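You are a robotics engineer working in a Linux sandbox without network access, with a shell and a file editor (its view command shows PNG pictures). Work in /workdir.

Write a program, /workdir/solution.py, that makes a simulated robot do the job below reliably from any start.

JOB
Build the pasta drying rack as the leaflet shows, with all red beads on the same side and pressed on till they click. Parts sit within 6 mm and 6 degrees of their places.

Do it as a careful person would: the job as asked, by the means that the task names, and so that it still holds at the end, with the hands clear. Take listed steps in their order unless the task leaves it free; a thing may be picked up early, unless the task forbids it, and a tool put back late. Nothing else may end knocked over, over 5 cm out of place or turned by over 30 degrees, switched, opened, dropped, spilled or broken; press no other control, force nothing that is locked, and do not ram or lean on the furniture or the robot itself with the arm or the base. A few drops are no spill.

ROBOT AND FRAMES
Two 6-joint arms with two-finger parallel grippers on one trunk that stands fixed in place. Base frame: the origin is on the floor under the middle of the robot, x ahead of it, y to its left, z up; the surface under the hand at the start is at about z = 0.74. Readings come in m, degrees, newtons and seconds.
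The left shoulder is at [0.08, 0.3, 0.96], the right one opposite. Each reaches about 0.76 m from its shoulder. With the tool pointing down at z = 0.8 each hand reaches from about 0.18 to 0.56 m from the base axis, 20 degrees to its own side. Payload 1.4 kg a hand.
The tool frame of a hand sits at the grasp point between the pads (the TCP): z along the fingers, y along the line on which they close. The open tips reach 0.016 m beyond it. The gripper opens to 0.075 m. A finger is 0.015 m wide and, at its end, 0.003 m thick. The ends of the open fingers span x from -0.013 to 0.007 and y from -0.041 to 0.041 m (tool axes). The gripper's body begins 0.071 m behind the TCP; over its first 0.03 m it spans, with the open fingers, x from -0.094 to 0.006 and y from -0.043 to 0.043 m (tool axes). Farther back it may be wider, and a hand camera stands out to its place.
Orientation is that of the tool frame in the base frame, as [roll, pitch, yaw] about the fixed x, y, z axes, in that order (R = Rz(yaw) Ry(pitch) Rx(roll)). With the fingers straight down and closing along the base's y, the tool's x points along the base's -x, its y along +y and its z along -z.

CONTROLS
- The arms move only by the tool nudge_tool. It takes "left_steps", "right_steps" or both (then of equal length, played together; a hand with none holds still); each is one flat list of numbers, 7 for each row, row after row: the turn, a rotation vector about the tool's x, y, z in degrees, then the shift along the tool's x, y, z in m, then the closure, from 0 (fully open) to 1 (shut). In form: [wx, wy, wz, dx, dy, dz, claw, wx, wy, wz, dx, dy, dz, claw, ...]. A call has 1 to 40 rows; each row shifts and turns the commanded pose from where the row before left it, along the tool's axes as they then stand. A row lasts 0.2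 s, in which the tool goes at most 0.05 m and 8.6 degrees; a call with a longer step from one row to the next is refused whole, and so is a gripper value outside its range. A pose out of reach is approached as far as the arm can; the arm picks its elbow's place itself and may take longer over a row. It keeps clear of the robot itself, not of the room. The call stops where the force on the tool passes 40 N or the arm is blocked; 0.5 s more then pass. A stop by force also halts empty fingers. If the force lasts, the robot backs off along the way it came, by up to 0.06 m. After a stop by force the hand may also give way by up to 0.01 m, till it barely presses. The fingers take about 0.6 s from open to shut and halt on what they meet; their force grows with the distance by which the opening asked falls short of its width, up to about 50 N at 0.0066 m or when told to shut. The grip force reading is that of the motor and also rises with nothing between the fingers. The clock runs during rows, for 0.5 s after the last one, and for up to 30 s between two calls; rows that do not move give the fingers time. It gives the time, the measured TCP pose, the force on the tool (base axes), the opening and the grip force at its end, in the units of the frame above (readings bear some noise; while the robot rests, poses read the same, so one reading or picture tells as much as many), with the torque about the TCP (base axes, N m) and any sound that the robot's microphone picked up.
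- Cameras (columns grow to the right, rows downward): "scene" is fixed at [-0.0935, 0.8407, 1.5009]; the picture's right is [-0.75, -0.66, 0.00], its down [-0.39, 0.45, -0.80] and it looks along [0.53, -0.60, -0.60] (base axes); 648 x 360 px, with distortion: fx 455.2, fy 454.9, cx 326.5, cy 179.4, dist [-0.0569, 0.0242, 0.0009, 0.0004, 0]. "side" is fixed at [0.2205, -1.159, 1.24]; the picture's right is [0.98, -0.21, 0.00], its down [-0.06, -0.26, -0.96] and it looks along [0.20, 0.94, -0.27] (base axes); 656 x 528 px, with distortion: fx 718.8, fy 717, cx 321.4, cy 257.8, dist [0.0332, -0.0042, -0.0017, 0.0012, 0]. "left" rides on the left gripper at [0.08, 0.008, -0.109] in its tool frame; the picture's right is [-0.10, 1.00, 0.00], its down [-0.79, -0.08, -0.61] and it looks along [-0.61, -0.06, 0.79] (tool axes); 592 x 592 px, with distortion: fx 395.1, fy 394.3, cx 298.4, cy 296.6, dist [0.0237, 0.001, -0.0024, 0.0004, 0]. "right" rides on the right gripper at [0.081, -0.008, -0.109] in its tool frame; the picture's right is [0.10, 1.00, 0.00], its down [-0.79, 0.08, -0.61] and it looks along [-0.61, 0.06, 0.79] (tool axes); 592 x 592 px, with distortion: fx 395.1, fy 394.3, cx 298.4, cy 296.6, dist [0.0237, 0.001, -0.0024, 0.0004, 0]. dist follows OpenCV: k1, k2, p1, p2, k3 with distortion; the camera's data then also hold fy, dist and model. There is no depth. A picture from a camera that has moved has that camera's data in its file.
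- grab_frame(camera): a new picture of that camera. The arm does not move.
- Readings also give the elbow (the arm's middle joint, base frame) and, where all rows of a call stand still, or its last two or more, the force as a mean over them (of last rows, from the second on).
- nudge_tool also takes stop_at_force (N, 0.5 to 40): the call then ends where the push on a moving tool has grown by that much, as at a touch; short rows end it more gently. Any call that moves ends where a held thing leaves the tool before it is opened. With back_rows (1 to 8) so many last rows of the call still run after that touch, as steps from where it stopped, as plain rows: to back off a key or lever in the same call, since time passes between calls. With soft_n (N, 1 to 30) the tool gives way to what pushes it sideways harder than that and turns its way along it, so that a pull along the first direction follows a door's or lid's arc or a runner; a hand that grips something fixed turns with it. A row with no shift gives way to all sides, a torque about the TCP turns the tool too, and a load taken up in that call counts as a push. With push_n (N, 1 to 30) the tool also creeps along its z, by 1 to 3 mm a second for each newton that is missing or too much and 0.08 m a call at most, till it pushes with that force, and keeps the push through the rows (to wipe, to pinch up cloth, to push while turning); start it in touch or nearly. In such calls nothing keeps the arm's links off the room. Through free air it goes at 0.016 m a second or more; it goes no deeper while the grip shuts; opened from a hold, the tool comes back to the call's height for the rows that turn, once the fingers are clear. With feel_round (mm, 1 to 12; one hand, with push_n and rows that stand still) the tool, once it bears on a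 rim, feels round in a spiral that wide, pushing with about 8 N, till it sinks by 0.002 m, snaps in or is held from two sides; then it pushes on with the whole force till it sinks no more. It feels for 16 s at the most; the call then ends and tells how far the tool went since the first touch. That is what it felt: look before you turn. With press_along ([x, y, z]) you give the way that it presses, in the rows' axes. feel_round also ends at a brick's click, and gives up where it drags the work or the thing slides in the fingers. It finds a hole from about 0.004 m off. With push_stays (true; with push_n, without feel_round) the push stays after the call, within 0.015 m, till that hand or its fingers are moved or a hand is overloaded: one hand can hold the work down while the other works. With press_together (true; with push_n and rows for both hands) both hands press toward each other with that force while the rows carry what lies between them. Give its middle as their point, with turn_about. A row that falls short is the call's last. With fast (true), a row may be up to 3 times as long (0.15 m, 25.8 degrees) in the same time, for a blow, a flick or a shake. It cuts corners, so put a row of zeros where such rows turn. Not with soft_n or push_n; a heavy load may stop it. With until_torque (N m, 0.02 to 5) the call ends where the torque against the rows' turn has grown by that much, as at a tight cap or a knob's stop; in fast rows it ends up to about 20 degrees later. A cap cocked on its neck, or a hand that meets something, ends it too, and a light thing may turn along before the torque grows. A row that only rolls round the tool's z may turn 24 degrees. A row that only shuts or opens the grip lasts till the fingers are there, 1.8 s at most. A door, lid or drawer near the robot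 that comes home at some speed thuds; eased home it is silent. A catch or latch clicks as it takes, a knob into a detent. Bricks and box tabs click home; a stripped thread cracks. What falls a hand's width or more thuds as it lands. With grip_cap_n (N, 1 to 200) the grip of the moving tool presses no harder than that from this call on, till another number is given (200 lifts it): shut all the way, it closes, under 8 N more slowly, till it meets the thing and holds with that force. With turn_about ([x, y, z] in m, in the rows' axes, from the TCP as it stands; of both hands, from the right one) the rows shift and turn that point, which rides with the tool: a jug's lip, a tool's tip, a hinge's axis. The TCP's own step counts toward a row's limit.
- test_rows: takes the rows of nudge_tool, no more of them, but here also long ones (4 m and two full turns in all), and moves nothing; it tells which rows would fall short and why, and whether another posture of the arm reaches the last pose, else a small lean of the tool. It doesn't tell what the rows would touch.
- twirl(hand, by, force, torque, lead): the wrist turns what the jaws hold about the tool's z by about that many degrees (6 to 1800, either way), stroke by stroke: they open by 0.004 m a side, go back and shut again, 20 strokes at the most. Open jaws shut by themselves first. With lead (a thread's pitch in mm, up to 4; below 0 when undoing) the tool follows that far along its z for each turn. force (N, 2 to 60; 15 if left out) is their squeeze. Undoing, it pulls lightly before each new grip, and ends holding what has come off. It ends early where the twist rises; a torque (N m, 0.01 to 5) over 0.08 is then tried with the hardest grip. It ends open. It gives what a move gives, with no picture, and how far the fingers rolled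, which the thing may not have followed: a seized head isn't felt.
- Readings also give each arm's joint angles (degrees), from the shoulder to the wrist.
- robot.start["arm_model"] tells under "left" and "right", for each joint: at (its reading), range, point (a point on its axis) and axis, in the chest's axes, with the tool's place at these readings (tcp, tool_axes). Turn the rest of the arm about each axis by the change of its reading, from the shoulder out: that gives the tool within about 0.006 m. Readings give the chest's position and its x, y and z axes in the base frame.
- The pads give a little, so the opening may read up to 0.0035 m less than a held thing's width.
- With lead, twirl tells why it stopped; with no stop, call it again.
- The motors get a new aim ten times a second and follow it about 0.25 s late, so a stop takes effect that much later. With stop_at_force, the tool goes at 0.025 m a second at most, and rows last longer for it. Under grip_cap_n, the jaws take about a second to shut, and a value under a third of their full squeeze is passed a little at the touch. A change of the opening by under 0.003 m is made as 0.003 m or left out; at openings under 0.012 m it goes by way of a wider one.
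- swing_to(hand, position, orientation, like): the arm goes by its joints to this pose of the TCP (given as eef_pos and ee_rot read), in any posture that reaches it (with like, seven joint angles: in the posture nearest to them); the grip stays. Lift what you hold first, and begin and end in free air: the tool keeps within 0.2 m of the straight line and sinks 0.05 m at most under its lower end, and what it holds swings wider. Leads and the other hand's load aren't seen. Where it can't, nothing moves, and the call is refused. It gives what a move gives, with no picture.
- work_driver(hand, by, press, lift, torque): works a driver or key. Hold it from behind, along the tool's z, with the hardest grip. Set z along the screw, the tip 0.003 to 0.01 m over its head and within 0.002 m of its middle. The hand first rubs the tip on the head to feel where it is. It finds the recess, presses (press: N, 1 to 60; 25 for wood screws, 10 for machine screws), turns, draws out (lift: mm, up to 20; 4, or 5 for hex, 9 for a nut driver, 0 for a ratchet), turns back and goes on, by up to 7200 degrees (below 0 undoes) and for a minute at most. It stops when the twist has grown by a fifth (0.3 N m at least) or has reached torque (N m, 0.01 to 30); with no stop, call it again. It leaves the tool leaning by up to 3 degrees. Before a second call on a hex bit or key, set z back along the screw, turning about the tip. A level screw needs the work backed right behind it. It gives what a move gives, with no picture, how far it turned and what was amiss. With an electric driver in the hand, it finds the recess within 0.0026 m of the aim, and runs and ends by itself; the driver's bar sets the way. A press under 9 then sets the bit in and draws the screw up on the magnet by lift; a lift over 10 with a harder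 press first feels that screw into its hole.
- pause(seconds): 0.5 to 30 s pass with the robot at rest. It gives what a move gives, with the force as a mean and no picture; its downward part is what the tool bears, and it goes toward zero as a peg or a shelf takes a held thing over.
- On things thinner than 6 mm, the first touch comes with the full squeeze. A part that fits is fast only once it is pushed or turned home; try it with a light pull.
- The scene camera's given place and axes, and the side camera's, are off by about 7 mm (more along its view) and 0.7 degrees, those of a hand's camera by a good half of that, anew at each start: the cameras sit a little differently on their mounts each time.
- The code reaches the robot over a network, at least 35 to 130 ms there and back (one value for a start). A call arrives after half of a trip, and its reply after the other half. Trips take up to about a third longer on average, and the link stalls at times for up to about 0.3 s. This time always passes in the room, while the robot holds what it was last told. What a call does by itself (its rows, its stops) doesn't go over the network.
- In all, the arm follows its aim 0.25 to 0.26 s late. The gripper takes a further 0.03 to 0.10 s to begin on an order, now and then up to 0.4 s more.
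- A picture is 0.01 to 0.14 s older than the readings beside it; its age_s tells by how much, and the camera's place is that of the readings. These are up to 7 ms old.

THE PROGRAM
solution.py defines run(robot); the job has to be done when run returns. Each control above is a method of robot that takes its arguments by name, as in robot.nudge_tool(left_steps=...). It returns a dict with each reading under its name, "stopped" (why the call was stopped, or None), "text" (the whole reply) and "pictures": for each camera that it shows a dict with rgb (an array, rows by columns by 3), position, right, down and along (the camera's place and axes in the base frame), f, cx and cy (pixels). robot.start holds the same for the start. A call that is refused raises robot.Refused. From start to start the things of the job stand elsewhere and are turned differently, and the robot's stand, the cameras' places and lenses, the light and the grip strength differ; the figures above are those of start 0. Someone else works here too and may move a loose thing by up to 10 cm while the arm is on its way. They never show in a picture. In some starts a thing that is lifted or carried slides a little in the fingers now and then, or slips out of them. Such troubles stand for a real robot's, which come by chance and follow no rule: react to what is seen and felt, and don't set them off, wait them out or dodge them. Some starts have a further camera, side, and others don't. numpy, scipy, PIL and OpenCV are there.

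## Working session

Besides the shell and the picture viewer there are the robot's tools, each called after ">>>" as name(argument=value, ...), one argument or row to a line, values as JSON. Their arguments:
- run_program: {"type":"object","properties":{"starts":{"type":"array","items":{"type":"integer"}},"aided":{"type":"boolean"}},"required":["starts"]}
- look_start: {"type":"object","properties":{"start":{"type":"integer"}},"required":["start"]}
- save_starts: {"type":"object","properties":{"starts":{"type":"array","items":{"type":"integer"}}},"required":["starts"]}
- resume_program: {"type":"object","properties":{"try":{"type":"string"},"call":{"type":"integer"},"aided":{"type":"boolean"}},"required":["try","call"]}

Start 0 reads:
time: 0.0
left_eef_pos: [0.3043, 0.3047, 0.8817]
left_ee_rot: [179.4, 0.0, 179.8]
left_ft_force: [-0.8, 0.5, 0.1]
left_ft_torque: [0.01, 0.01, 0.03]
left_width: 0.0749
left_grasp_force: 0.0
left_joint angles: [-0.5, 8.0, 0.0, 119.0, 53.0, 90.6, -0.7]
left_elbow: [0.117, 0.301, 1.221]
right_eef_pos: [0.398, -0.3001, 0.8828]
right_ee_rot: [179.2, 0.4, -179.5]
right_ft_force: [0.1, -0.4, 0.5]
right_ft_torque: [0.01, 0.02, -0.01]
right_width: 0.0749
right_grasp_force: 0.2
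right_joint angles: [-0.3, 26.7, 0.0, 93.7, 59.2, 89.2, -0.8]
right_elbow: [0.1992, -0.301, 1.196]
chest position: [-0.0001, -0.0, 0.9599]
chest axes: [[1.0, 0.0, 0.0], [0.0, 1.0, 0.0], [0.0, 0.0, 1.0]]
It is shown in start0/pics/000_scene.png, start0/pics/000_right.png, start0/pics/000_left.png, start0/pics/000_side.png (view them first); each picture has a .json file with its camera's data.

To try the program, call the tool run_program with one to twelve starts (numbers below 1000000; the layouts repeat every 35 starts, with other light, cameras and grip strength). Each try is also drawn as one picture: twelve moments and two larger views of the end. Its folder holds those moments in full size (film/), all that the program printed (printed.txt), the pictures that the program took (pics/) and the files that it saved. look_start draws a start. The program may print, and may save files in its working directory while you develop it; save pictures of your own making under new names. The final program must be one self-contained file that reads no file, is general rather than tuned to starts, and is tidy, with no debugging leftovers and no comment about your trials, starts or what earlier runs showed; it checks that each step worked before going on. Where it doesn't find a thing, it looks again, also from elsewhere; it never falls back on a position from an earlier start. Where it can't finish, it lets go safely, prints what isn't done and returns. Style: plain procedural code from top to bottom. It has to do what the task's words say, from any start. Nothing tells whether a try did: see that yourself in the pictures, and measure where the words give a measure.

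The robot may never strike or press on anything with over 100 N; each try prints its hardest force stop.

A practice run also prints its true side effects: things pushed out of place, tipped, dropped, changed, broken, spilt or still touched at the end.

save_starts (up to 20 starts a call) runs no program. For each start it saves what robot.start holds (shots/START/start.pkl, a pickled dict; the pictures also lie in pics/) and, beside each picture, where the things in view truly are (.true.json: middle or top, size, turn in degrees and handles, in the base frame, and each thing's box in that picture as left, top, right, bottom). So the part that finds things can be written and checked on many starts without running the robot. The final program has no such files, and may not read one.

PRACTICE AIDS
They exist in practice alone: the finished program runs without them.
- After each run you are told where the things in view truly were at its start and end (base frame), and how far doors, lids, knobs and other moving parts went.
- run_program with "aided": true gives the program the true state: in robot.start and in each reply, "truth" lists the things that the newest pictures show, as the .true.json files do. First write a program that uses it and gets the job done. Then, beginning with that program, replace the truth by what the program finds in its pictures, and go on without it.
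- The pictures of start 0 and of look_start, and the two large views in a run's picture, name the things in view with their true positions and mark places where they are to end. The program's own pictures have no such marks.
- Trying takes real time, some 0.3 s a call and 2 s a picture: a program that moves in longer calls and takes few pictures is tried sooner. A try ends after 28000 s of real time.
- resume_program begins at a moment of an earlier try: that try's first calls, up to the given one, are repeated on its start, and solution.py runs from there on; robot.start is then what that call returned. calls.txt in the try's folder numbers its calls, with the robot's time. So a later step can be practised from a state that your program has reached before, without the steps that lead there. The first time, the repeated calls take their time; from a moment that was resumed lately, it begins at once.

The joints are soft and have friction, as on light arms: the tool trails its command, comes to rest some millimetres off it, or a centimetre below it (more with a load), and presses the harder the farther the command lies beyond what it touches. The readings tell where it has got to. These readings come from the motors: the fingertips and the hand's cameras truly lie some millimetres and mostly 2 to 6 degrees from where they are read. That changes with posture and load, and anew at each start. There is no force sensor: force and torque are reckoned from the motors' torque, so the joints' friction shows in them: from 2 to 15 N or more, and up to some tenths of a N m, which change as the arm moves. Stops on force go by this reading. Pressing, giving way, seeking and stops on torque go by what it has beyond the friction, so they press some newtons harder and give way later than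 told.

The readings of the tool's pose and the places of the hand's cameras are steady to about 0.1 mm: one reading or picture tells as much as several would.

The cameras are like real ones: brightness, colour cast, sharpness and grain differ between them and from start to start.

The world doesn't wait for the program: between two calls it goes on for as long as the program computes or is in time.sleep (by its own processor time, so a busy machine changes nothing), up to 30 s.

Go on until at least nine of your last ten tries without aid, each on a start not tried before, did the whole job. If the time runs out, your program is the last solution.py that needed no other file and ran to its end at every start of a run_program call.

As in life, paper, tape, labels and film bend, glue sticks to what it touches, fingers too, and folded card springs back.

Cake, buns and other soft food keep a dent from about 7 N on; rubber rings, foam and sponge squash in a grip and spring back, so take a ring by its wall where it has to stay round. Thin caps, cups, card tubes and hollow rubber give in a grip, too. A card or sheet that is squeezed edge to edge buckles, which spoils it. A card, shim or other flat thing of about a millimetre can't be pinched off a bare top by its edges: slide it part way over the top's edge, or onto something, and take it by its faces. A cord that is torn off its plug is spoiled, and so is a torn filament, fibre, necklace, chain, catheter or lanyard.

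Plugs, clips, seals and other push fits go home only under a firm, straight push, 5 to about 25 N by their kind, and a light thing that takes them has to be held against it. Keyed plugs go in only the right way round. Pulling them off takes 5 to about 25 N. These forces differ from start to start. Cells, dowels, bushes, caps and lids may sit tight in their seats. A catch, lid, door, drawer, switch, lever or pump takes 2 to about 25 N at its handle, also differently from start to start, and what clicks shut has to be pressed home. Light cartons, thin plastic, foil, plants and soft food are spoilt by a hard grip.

```bash
cd /workdir; ls -laR . | head -60; nproc; free -g; python3 -V; cat start0/pics/*.json | head -150
```

```text
.:
total 16
drwxr-xr-x  4 agent agent 4096 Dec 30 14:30 .
drwxr-xr-x 22 root  root  4096 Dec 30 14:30 ..
drwxr-xr-x  2 agent agent 4096 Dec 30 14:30 pics
drwxr-xr-x  3 agent agent 4096 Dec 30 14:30 start0

./pics:
total 8
drwxr-xr-x 2 agent agent 4096 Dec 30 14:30 .
drwxr-xr-x 4 agent agent 4096 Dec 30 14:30 ..

./start0:
total 12
drwxr-xr-x 3 agent agent 4096 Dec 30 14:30 .
drwxr-xr-x 4 agent agent 4096 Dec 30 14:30 ..
drwxr-xr-x 2 agent agent 4096 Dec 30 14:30 pics

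./start0/pics:
total 1744
drwxr-xr-x 2 agent agent   4096 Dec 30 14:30 .
drwxr-xr-x 3 agent agent   4096 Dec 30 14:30 ..
-rw-r--r-- 1 agent agent    276 Jan  1  1970 000_left.json
-rw-r--r-- 1 agent agent 393707 Jan  1  1970 000_left.png
-rw-r--r-- 1 agent agent    274 Jan  1  1970 000_right.json
-rw-r--r-- 1 agent agent 447841 Jan  1  1970 000_right.png
-rw-r--r-- 1 agent agent    276 Jan  1  1970 000_scene.json
-rw-r--r-- 1 agent agent 409524 Jan  1  1970 000_scene.png
-rw-r--r-- 1 agent agent    274 Jan  1  1970 000_side.json
-rw-r--r-- 1 agent agent 501107 Jan  1  1970 000_side.png
2
               total        used        free      shared  buff/cache   available
Mem:               3           0           3           0           0           3
Swap:              0           0           0
Python 3.13.15
{"position": [0.2252, 0.3114, 0.9913], "right": [0.1016, 0.9948, 0.0114], "down": [0.7868, -0.0872, 0.6109], "along": [0.6087, -0.0531, -0.7915], "f": 395.1, "cx": 298.4, "cy": 296.6, "fy": 394.3, "dist": [0.0237, 0.001, -0.0024, 0.0004, 0], "model": "radial", "age_s": 0.043}{"position": [0.3162, -0.311, 0.9921], "right": [-0.1057, 0.9943, 0.0132], "down": [0.7819, 0.075, 0.6189], "along": [0.6144, 0.0758, -0.7853], "f": 395.1, "cx": 298.4, "cy": 296.6, "fy": 394.3, "dist": [0.0237, 0.001, -0.0024, 0.0004, 0], "model": "radial", "age_s": 0.027}{"position": [-0.0935, 0.8407, 1.5009], "right": [-0.7517, -0.6595, 0.0], "down": [-0.3939, 0.449, -0.802], "along": [0.5289, -0.6029, -0.5973], "f": 455.2, "cx": 326.5, "cy": 179.4, "fy": 454.9, "dist": [-0.0569, 0.0242, 0.0009, 0.0004, 0], "model": "radial", "age_s": 0.069}{"position": [0.2205, -1.159, 1.24], "right": [0.9779, -0.2089, 0.0], "down": [-0.0566, -0.2647, -0.9627], "along": [0.2011, 0.9414, -0.2707], "f": 718.8, "cx":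 321.4, "cy": 257.8, "fy": 717.0, "dist": [0.0332, -0.0042, -0.0017, 0.0012, 0], "model": "radial", "age_s": 0.07}
```

View /workdir/start0/pics/000_scene.png

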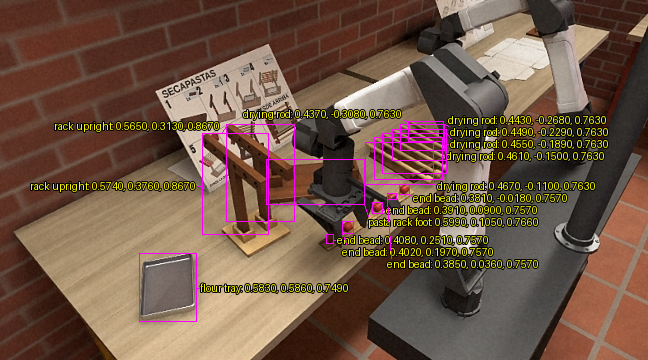

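View /workdir/start0/pics/000_right.png

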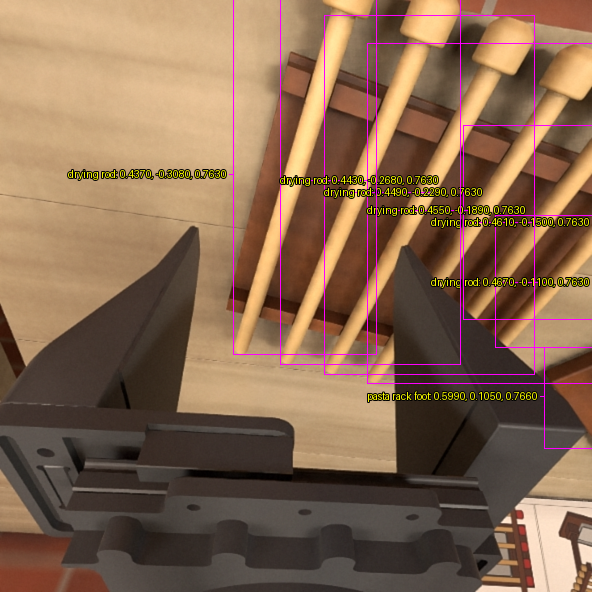

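View /workdir/start0/pics/000_left.png

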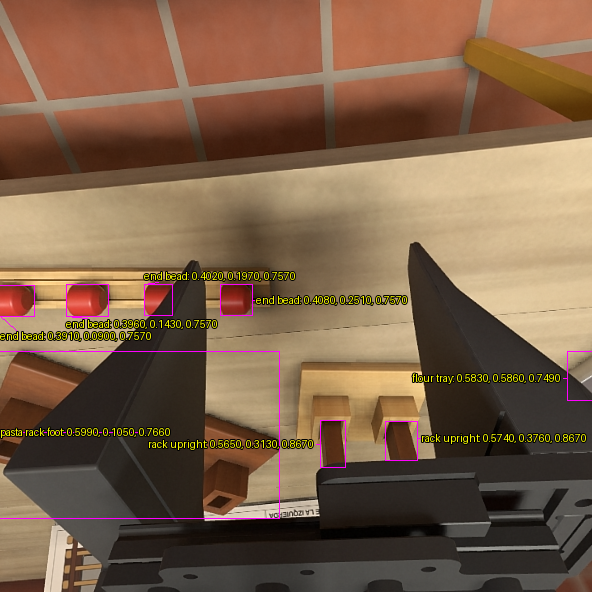

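View /workdir/start0/pics/000_side.png

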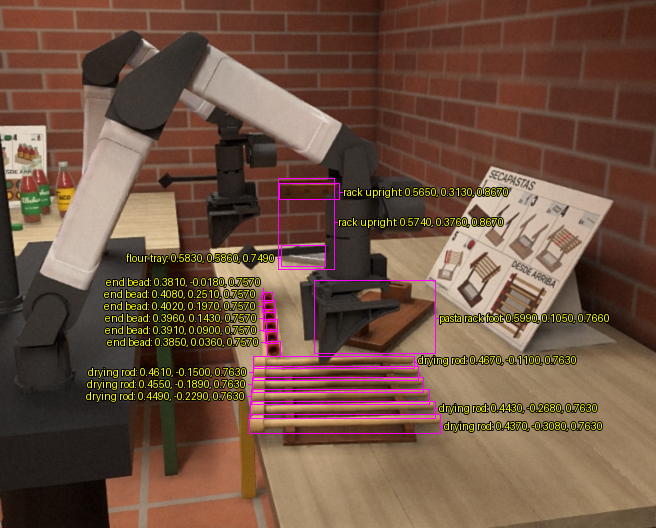

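>>> save_starts(
  starts=[0,1,2,3,4,5,6,7,8,9,10,11,12,13,14,15,16,17,18,19],
)

```text
shots/0: start.pkl, pics/000_scene.true.json, pics/000_right.true.json, pics/000_left.true.json, pics/000_side.true.json
shots/1: start.pkl, pics/000_scene.true.json, pics/000_right.true.json, pics/000_left.true.json, pics/000_side.true.json
shots/2: start.pkl, pics/000_scene.true.json, pics/000_right.true.json, pics/000_left.true.json, pics/000_side.true.json
shots/3: start.pkl, pics/000_scene.true.json, pics/000_right.true.json, pics/000_left.true.json, pics/000_side.true.json
shots/4: start.pkl, pics/000_scene.true.json, pics/000_right.true.json, pics/000_left.true.json, pics/000_side.true.json
shots/5: start.pkl, pics/000_scene.true.json, pics/000_right.true.json, pics/000_left.true.json, pics/000_side.true.json
shots/6: start.pkl, pics/000_scene.true.json, pics/000_right.true.json, pics/000_left.true.json, pics/000_side.true.json
shots/7: start.pkl, pics/000_scene.true.json, pics/000_right.true.json, pics/000_left.true.json, pics/000_side.true.json
shots/8: start.pkl, pics/000_scene.true.json, pics/000_right.true.json, pics/000_left.true.json, pics/000_side.true.json
start 9: the simulator could not run this start; take another
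shots/10: start.pkl, pics/000_scene.true.json, pics/000_right.true.json, pics/000_left.true.json, pics/000_side.true.json
shots/11: start.pkl, pics/000_scene.true.json, pics/000_right.true.json, pics/000_left.true.json, pics/000_side.true.json
shots/12: start.pkl, pics/000_scene.true.json, pics/000_right.true.json, pics/000_left.true.json, pics/000_side.true.json
shots/13: start.pkl, pics/000_scene.true.json, pics/000_right.true.json, pics/000_left.true.json, pics/000_side.true.json
shots/14: start.pkl, pics/000_scene.true.json, pics/000_right.true.json, pics/000_left.true.json, pics/000_side.true.json
shots/15: start.pkl, pics/000_scene.true.json, pics/000_right.true.json, pics/000_left.true.json, pics/000_side.true.json
shots/16: start.pkl, pics/000_scene.true.json, pics/000_right.true.json, pics/000_left.true.json, pics/000_side.true.json
shots/17: start.pkl, pics/000_scene.true.json, pics/000_right.true.json, pics/000_left.true.json, pics/000_side.true.json
start 18: the simulator could not run this start; take another
shots/19: start.pkl, pics/000_scene.true.json, pics/000_right.true.json, pics/000_left.true.json, pics/000_side.true.json
```

>>> look_start(
  start=1,
)

```text
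time: 0.0
left_eef_pos: [0.3789, 0.4074, 0.8825]
left_ee_rot: [-179.2, 0.7, -178.9]
left_ft_force: [1.5, 1.2, 0.2]
left_ft_torque: [-0.02, -0.03, 0.01]
left_width: 0.075
left_grasp_force: 0.0
left_joint angles: [-17.0, 26.0, 0.0, 94.8, 58.8, 89.0, -15.9]
left_elbow: [0.19, 0.3399, 1.1973]
right_eef_pos: [0.3969, -0.2989, 0.8831]
right_ee_rot: [-179.4, 0.1, -178.8]
right_ft_force: [-0.6, 0.0, -0.1]
right_ft_torque: [0.01, -0.04, -0.02]
right_width: 0.075
right_grasp_force: 0.0
right_joint angles: [0.6, 26.8, 0.0, 93.7, 59.4, 90.6, -0.6]
right_elbow: [0.1991, -0.2989, 1.196]
chest position: [-0.0, -0.0, 0.96]
chest axes: [[1.0, 0.0, 0.0], [0.0, 1.0, 0.0], [0.0, 0.0, 1.0]]
pictures: runs/002_start1/pics/000_scene.png, runs/002_start1/pics/000_right.png, runs/002_start1/pics/000_left.png, runs/002_start1/pics/000_side.png
```

```bash
cd /workdir; ls shots/0/pics shots/1/pics; cat shots/0/pics/000_scene.true.json; echo; python3 -c "
import pickle
d=pickle.load(open('shots/0/start.pkl','rb'))
for k,v in d.items():
    if k=='pictures':
        for c,p in v.items(): print(c,{a:(b if a!='rgb' else b.shape) for a,b in p.items()})
    else: print(k,v)
"; pip list 2>/dev/null; which gcc g++ cc
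```

```text
shots/0/pics:
000_left.json
000_left.png
000_left.true.json
000_right.json
000_right.png
000_right.true.json
000_scene.json
000_scene.png
000_scene.true.json
000_side.json
000_side.png
000_side.true.json

shots/1/pics:
000_left.json
000_left.png
000_left.true.json
000_right.json
000_right.png
000_right.true.json
000_scene.json
000_scene.png
000_scene.true.json
000_side.json
000_side.png
000_side.true.json
{"time_s": 0.0, "things": [{"name": "pasta rack foot", "centre": [0.599, 0.105, 0.766], "size": [0.27, 0.15, 0.052], "yaw": -130.0, "tilt": 0, "foot_top_z": [0.74, 0.792], "box": [266, 159, 364, 204]}, {"name": "flour tray", "centre": [0.583, 0.586, 0.749], "size": [0.156, 0.11, 0.018], "yaw": 146.0, "tilt": 0, "foot_top_z": [0.74, 0.758], "box": [139, 253, 196, 321]}, {"name": "rack upright", "centre": [0.574, 0.376, 0.867], "size": [0.016, 0.236, 0.23], "yaw": -98.0, "tilt": 0, "foot_top_z": [0.752, 0.982], "box": [202, 133, 268, 234]}, {"name": "rack upright", "centre": [0.565, 0.313, 0.867], "size": [0.016, 0.236, 0.23], "yaw": -98.0, "tilt": 0, "foot_top_z": [0.752, 0.982], "box": [226, 124, 294, 221]}, {"name": "drying rod", "centre": [0.467, -0.11, 0.763], "size": [0.023, 0.023, 0.26], "yaw": -99.0, "tilt": 90, "foot_top_z": [0.752, 0.775], "box": [365, 142, 433, 184]}, {"name": "drying rod", "centre": [0.461, -0.15, 0.763], "size": [0.023, 0.023, 0.26], "yaw": -99.0, "tilt": 90, "foot_top_z": [0.752, 0.775], "box": [374, 137, 442, 179]}, {"name": "drying rod", "centre": [0.455, -0.189, 0.763], "size": [0.023, 0.023, 0.26], "yaw": -99.0, "tilt": 90, "foot_top_z": [0.752, 0.775], "box": [382, 133, 446, 173]}, {"name": "drying rod", "centre": [0.449, -0.229, 0.763], "size": [0.023, 0.023, 0.26], "yaw": -99.0, "tilt": 90, "foot_top_z": [0.752, 0.775], "box":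 [392, 129, 446, 160]}, {"name": "drying rod", "centre": [0.443, -0.268, 0.763], "size": [0.023, 0.023, 0.26], "yaw": -99.0, "tilt": 90, "foot_top_z": [0.752, 0.775], "box": [400, 124, 444, 150]}, {"name": "drying rod", "centre": [0.437, -0.308, 0.763], "size": [0.023, 0.023, 0.26], "yaw": -99.0, "tilt": 90, "foot_top_z": [0.752, 0.775], "box": [408, 121, 443, 141]}, {"name": "end bead", "centre": [0.408, 0.251, 0.757], "size": [0.023, 0.023, 0.021], "yaw": 174.0, "tilt": 90, "foot_top_z": [0.745, 0.77], "box": [326, 234, 333, 243]}, {"name": "end bead", "centre": [0.402, 0.197, 0.757], "size": [0.023, 0.023, 0.021], "yaw": 174.0, "tilt": 90, "foot_top_z": [0.745, 0.77], "box": [342, 221, 353, 233]}, {"name": "end bead", "centre": [0.396, 0.143, 0.757], "size": [0.023, 0.023, 0.021], "yaw": 174.0, "tilt": 90, "foot_top_z": [0.745, 0.77]}, {"name": "end bead", "centre": [0.391, 0.09, 0.757], "size": [0.023, 0.023, 0.021], "yaw": 174.0, "tilt": 90, "foot_top_z": [0.745, 0.77], "box": [372, 202, 382, 213]}, {"name": "end bead", "centre": [0.385, 0.036, 0.757], "size": [0.023, 0.023, 0.021], "yaw": 174.0, "tilt": 90, "foot_top_z": [0.745, 0.77], "box": [387, 193, 396, 199]}, {"name": "end bead", "centre": [0.381, -0.018, 0.757], "size": [0.023, 0.023, 0.021], "yaw": -6.0, "tilt": 90, "foot_top_z": [0.745, 0.77], "box": [399, 184, 409, 194]}]}
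stopped None
text time: 0.0
left_eef_pos: [0.3043, 0.3047, 0.8817]
left_ee_rot: [179.4, 0.0, 179.8]
left_ft_force: [-0.8, 0.5, 0.1]
left_ft_torque: [0.01, 0.01, 0.03]
left_width: 0.0749
left_grasp_force: 0.0
left_joint angles: [-0.5, 8.0, 0.0, 119.0, 53.0, 90.6, -0.7]
left_elbow: [0.117, 0.301, 1.221]
right_eef_pos: [0.398, -0.3001, 0.8828]
right_ee_rot: [179.2, 0.4, -179.5]
right_ft_force: [0.1, -0.4, 0.5]
right_ft_torque: [0.01, 0.02, -0.01]
right_width: 0.0749
right_grasp_force: 0.2
right_joint angles: [-0.3, 26.7, 0.0, 93.7, 59.2, 89.2, -0.8]
right_elbow: [0.1992, -0.301, 1.196]
chest position: [-0.0001, -0.0, 0.9599]
chest axes: [[1.0, 0.0, 0.0], [0.0, 1.0, 0.0], [0.0, 0.0, 1.0]]
time 0.0
left_eef_pos [0.3043, 0.3047, 0.8817]
left_ee_rot [179.4, 0.0, 179.8]
left_ft_force [-0.8, 0.5, 0.1]
left_ft_torque [0.01, 0.01, 0.03]
left_width 0.0749
left_grasp_force 0.0
left_joint angles [-0.5, 8.0, 0.0, 119.0, 53.0, 90.6, -0.7]
left_elbow [0.117, 0.301, 1.221]
right_eef_pos [0.398, -0.3001, 0.8828]
right_ee_rot [179.2, 0.4, -179.5]
right_ft_force [0.1, -0.4, 0.5]
right_ft_torque [0.01, 0.02, -0.01]
right_width 0.0749
right_grasp_force 0.2
right_joint angles [-0.3, 26.7, 0.0, 93.7, 59.2, 89.2, -0.8]
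right_elbow [0.1992, -0.301, 1.196]
chest position [-0.0001, -0.0, 0.9599]
chest axes [[1.0, 0.0, 0.0], [0.0, 1.0, 0.0], [0.0, 0.0, 1.0]]
scene {'position': array([-0.0935,  0.8407,  1.5009]), 'right': array([-0.7517, -0.6595,  0.    ]), 'down': array([-0.3939,  0.449 , -0.802 ]), 'along': array([ 0.5289, -0.6029, -0.5973]), 'f': 455.2, 'cx': 326.5, 'cy': 179.4, 'fy': 454.9, 'dist': array([-0.0569,  0.0242,  0.0009,  0.0004,  0.    ]), 'model': 'radial', 'age_s': 0.069, 'rgb': (360, 648, 3)}
right {'position': array([ 0.3162, -0.311 ,  0.9921]), 'right': array([-0.1057,  0.9943,  0.0132]), 'down': array([0.7819, 0.075 , 0.6189]), 'along': array([ 0.6144,  0.0758, -0.7853]), 'f': 395.1, 'cx': 298.4, 'cy': 296.6, 'fy': 394.3, 'dist': array([ 0.0237,  0.001 , -0.0024,  0.0004,  0.    ]), 'model': 'radial', 'age_s': 0.027, 'rgb': (592, 592, 3)}
left {'position': array([0.2252, 0.3114, 0.9913]), 'right': array([0.1016, 0.9948, 0.0114]), 'down': array([ 0.7868, -0.0872,  0.6109]), 'along': array([ 0.6087, -0.0531, -0.7915]), 'f': 395.1, 'cx': 298.4, 'cy': 296.6, 'fy': 394.3, 'dist': array([ 0.0237,  0.001 , -0.0024,  0.0004,  0.    ]), 'model': 'radial', 'age_s': 0.043, 'rgb': (592, 592, 3)}
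side {'position': array([ 0.2205, -1.159 ,  1.24  ]), 'right': array([ 0.9779, -0.2089,  0.    ]), 'down': array([-0.0566, -0.2647, -0.9627]), 'along': array([ 0.2011,  0.9414, -0.2707]), 'f': 718.8, 'cx': 321.4, 'cy': 257.8, 'fy': 717.0, 'dist': array([ 0.0332, -0.0042, -0.0017,  0.0012,  0.    ]), 'model': 'radial', 'age_s': 0.07, 'rgb': (528, 656, 3)}
arm_model {'left': {'at': [-0.54, 7.98, 0.0, 119.02, 53.04, 90.62, -0.72], 'range': [[-148.0, 173.0], [-88.0, 118.0], [0.0, 0.0], [2.0, 175.0], [-88.0, 88.0], [2.0, 178.0], [-118.0, 118.0]], 'point': [[0.06, 0.3, -0.0409], [0.08, 0.3002, 0.0], [0.08, 0.3002, 0.0], [0.1167, 0.3005, 0.2614], [0.3484, 0.3027, 0.1619], [0.3879, 0.3031, 0.0879], [0.3484, 0.3031, 0.0526]], 'axis': [[0.0, 0.0, -1.0], [-0.0095, 1.0, 0.0], [0.0, 0.0, 0.0], [-0.0095, 1.0, 0.0], [-0.0095, 1.0, 0.0], [1.0, 0.0095, -0.0006], [0.0007, -0.0108, 0.9999]], 'slides': [False, False, False, False, False, False, False], 'tcp': [0.3043, 0.3047, -0.0783], 'tool_axes': [[-1.0, 0.0031, 0.0008], [0.0031, 0.9999, 0.0108], [-0.0007, 0.0108, -0.9999]]}, 'right': {'at': [-0.31, 26.71, 0.0, 93.7, 59.2, 89.22, -0.83], 'range': [[-148.0, 173.0], [-88.0, 118.0], [0.0, 0.0], [2.0, 175.0], [-88.0, 88.0], [2.0, 178.0], [-118.0, 118.0]], 'point': [[0.06, -0.3, -0.0409], [0.08, -0.3001, 0.0], [0.08, -0.3001, 0.0], [0.1987, -0.3007, 0.2358], [0.4403, -0.302, 0.1636], [0.4803, -0.3023, 0.0898], [0.4411, -0.3016, 0.0543]], 'axis': [[0.0, 0.0, 1.0], [0.0054, 1.0, 0.0], [0.0, 0.0, 0.0], [0.0054, 1.0, 0.0], [0.0054, 1.0, 0.0], [-1.0, 0.0054, -0.0067], [0.0068, 0.0136, -0.9999]], 'slides': [False, False, False, False, False, False, False], 'tcp': [0.398, -0.3002, -0.077], 'tool_axes': [[-0.9999, -0.0091, -0.0069], [-0.0092, 0.9999, 0.0135], [0.0068, 0.0136, -0.9999]]}}which: no gcc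 in (/usr/local/sbin:/usr/local/bin:/usr/sbin:/usr/bin:/sbin:/bin)
which: no g++ in (/usr/local/sbin:/usr/local/bin:/usr/sbin:/usr/bin:/sbin:/bin)
which: no cc in (/usr/local/sbin:/usr/local/bin:/usr/sbin:/usr/bin:/sbin:/bin)
```

View /workdir/runs/002_start1/pics/000_scene.png

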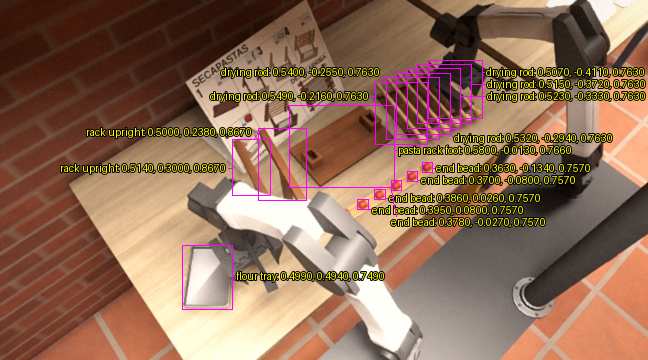

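View /workdir/runs/002_start1/pics/000_side.png

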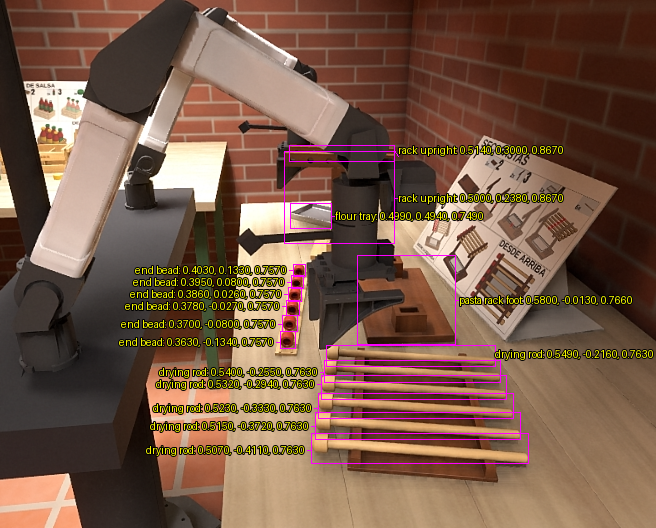

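>>> save_starts(
  starts=[20,21,22,23,24,25,26,27,28,29,30,31,32,33,34,44,53],
)

```text
shots/20: start.pkl, pics/000_scene.true.json, pics/000_right.true.json, pics/000_left.true.json, pics/000_side.true.json
shots/21: start.pkl, pics/000_scene.true.json, pics/000_right.true.json, pics/000_left.true.json, pics/000_side.true.json
shots/22: start.pkl, pics/000_scene.true.json, pics/000_right.true.json, pics/000_left.true.json, pics/000_side.true.json
shots/23: start.pkl, pics/000_scene.true.json, pics/000_right.true.json, pics/000_left.true.json, pics/000_side.true.json
shots/24: start.pkl, pics/000_scene.true.json, pics/000_right.true.json, pics/000_left.true.json, pics/000_side.true.json
shots/25: start.pkl, pics/000_scene.true.json, pics/000_right.true.json, pics/000_left.true.json, pics/000_side.true.json
shots/26: start.pkl, pics/000_scene.true.json, pics/000_right.true.json, pics/000_left.true.json, pics/000_side.true.json
shots/27: start.pkl, pics/000_scene.true.json, pics/000_right.true.json, pics/000_left.true.json, pics/000_side.true.json
shots/28: start.pkl, pics/000_scene.true.json, pics/000_right.true.json, pics/000_left.true.json, pics/000_side.true.json
shots/29: start.pkl, pics/000_scene.true.json, pics/000_right.true.json, pics/000_left.true.json, pics/000_side.true.json
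shots/30: start.pkl, pics/000_scene.true.json, pics/000_right.true.json, pics/000_left.true.json, pics/000_side.true.json
shots/31: start.pkl, pics/000_scene.true.json, pics/000_right.true.json, pics/000_left.true.json, pics/000_side.true.json
shots/32: start.pkl, pics/000_scene.true.json, pics/000_right.true.json, pics/000_left.true.json, pics/000_side.true.json
shots/33: start.pkl, pics/000_scene.true.json, pics/000_right.true.json, pics/000_left.true.json, pics/000_side.true.json
start 34: the simulator could not run this start; take another
shots/44: start.pkl, pics/000_scene.true.json, pics/000_right.true.json, pics/000_left.true.json, pics/000_side.true.json
shots/53: start.pkl, pics/000_scene.true.json, pics/000_right.true.json, pics/000_left.true.json, pics/000_side.true.json
```

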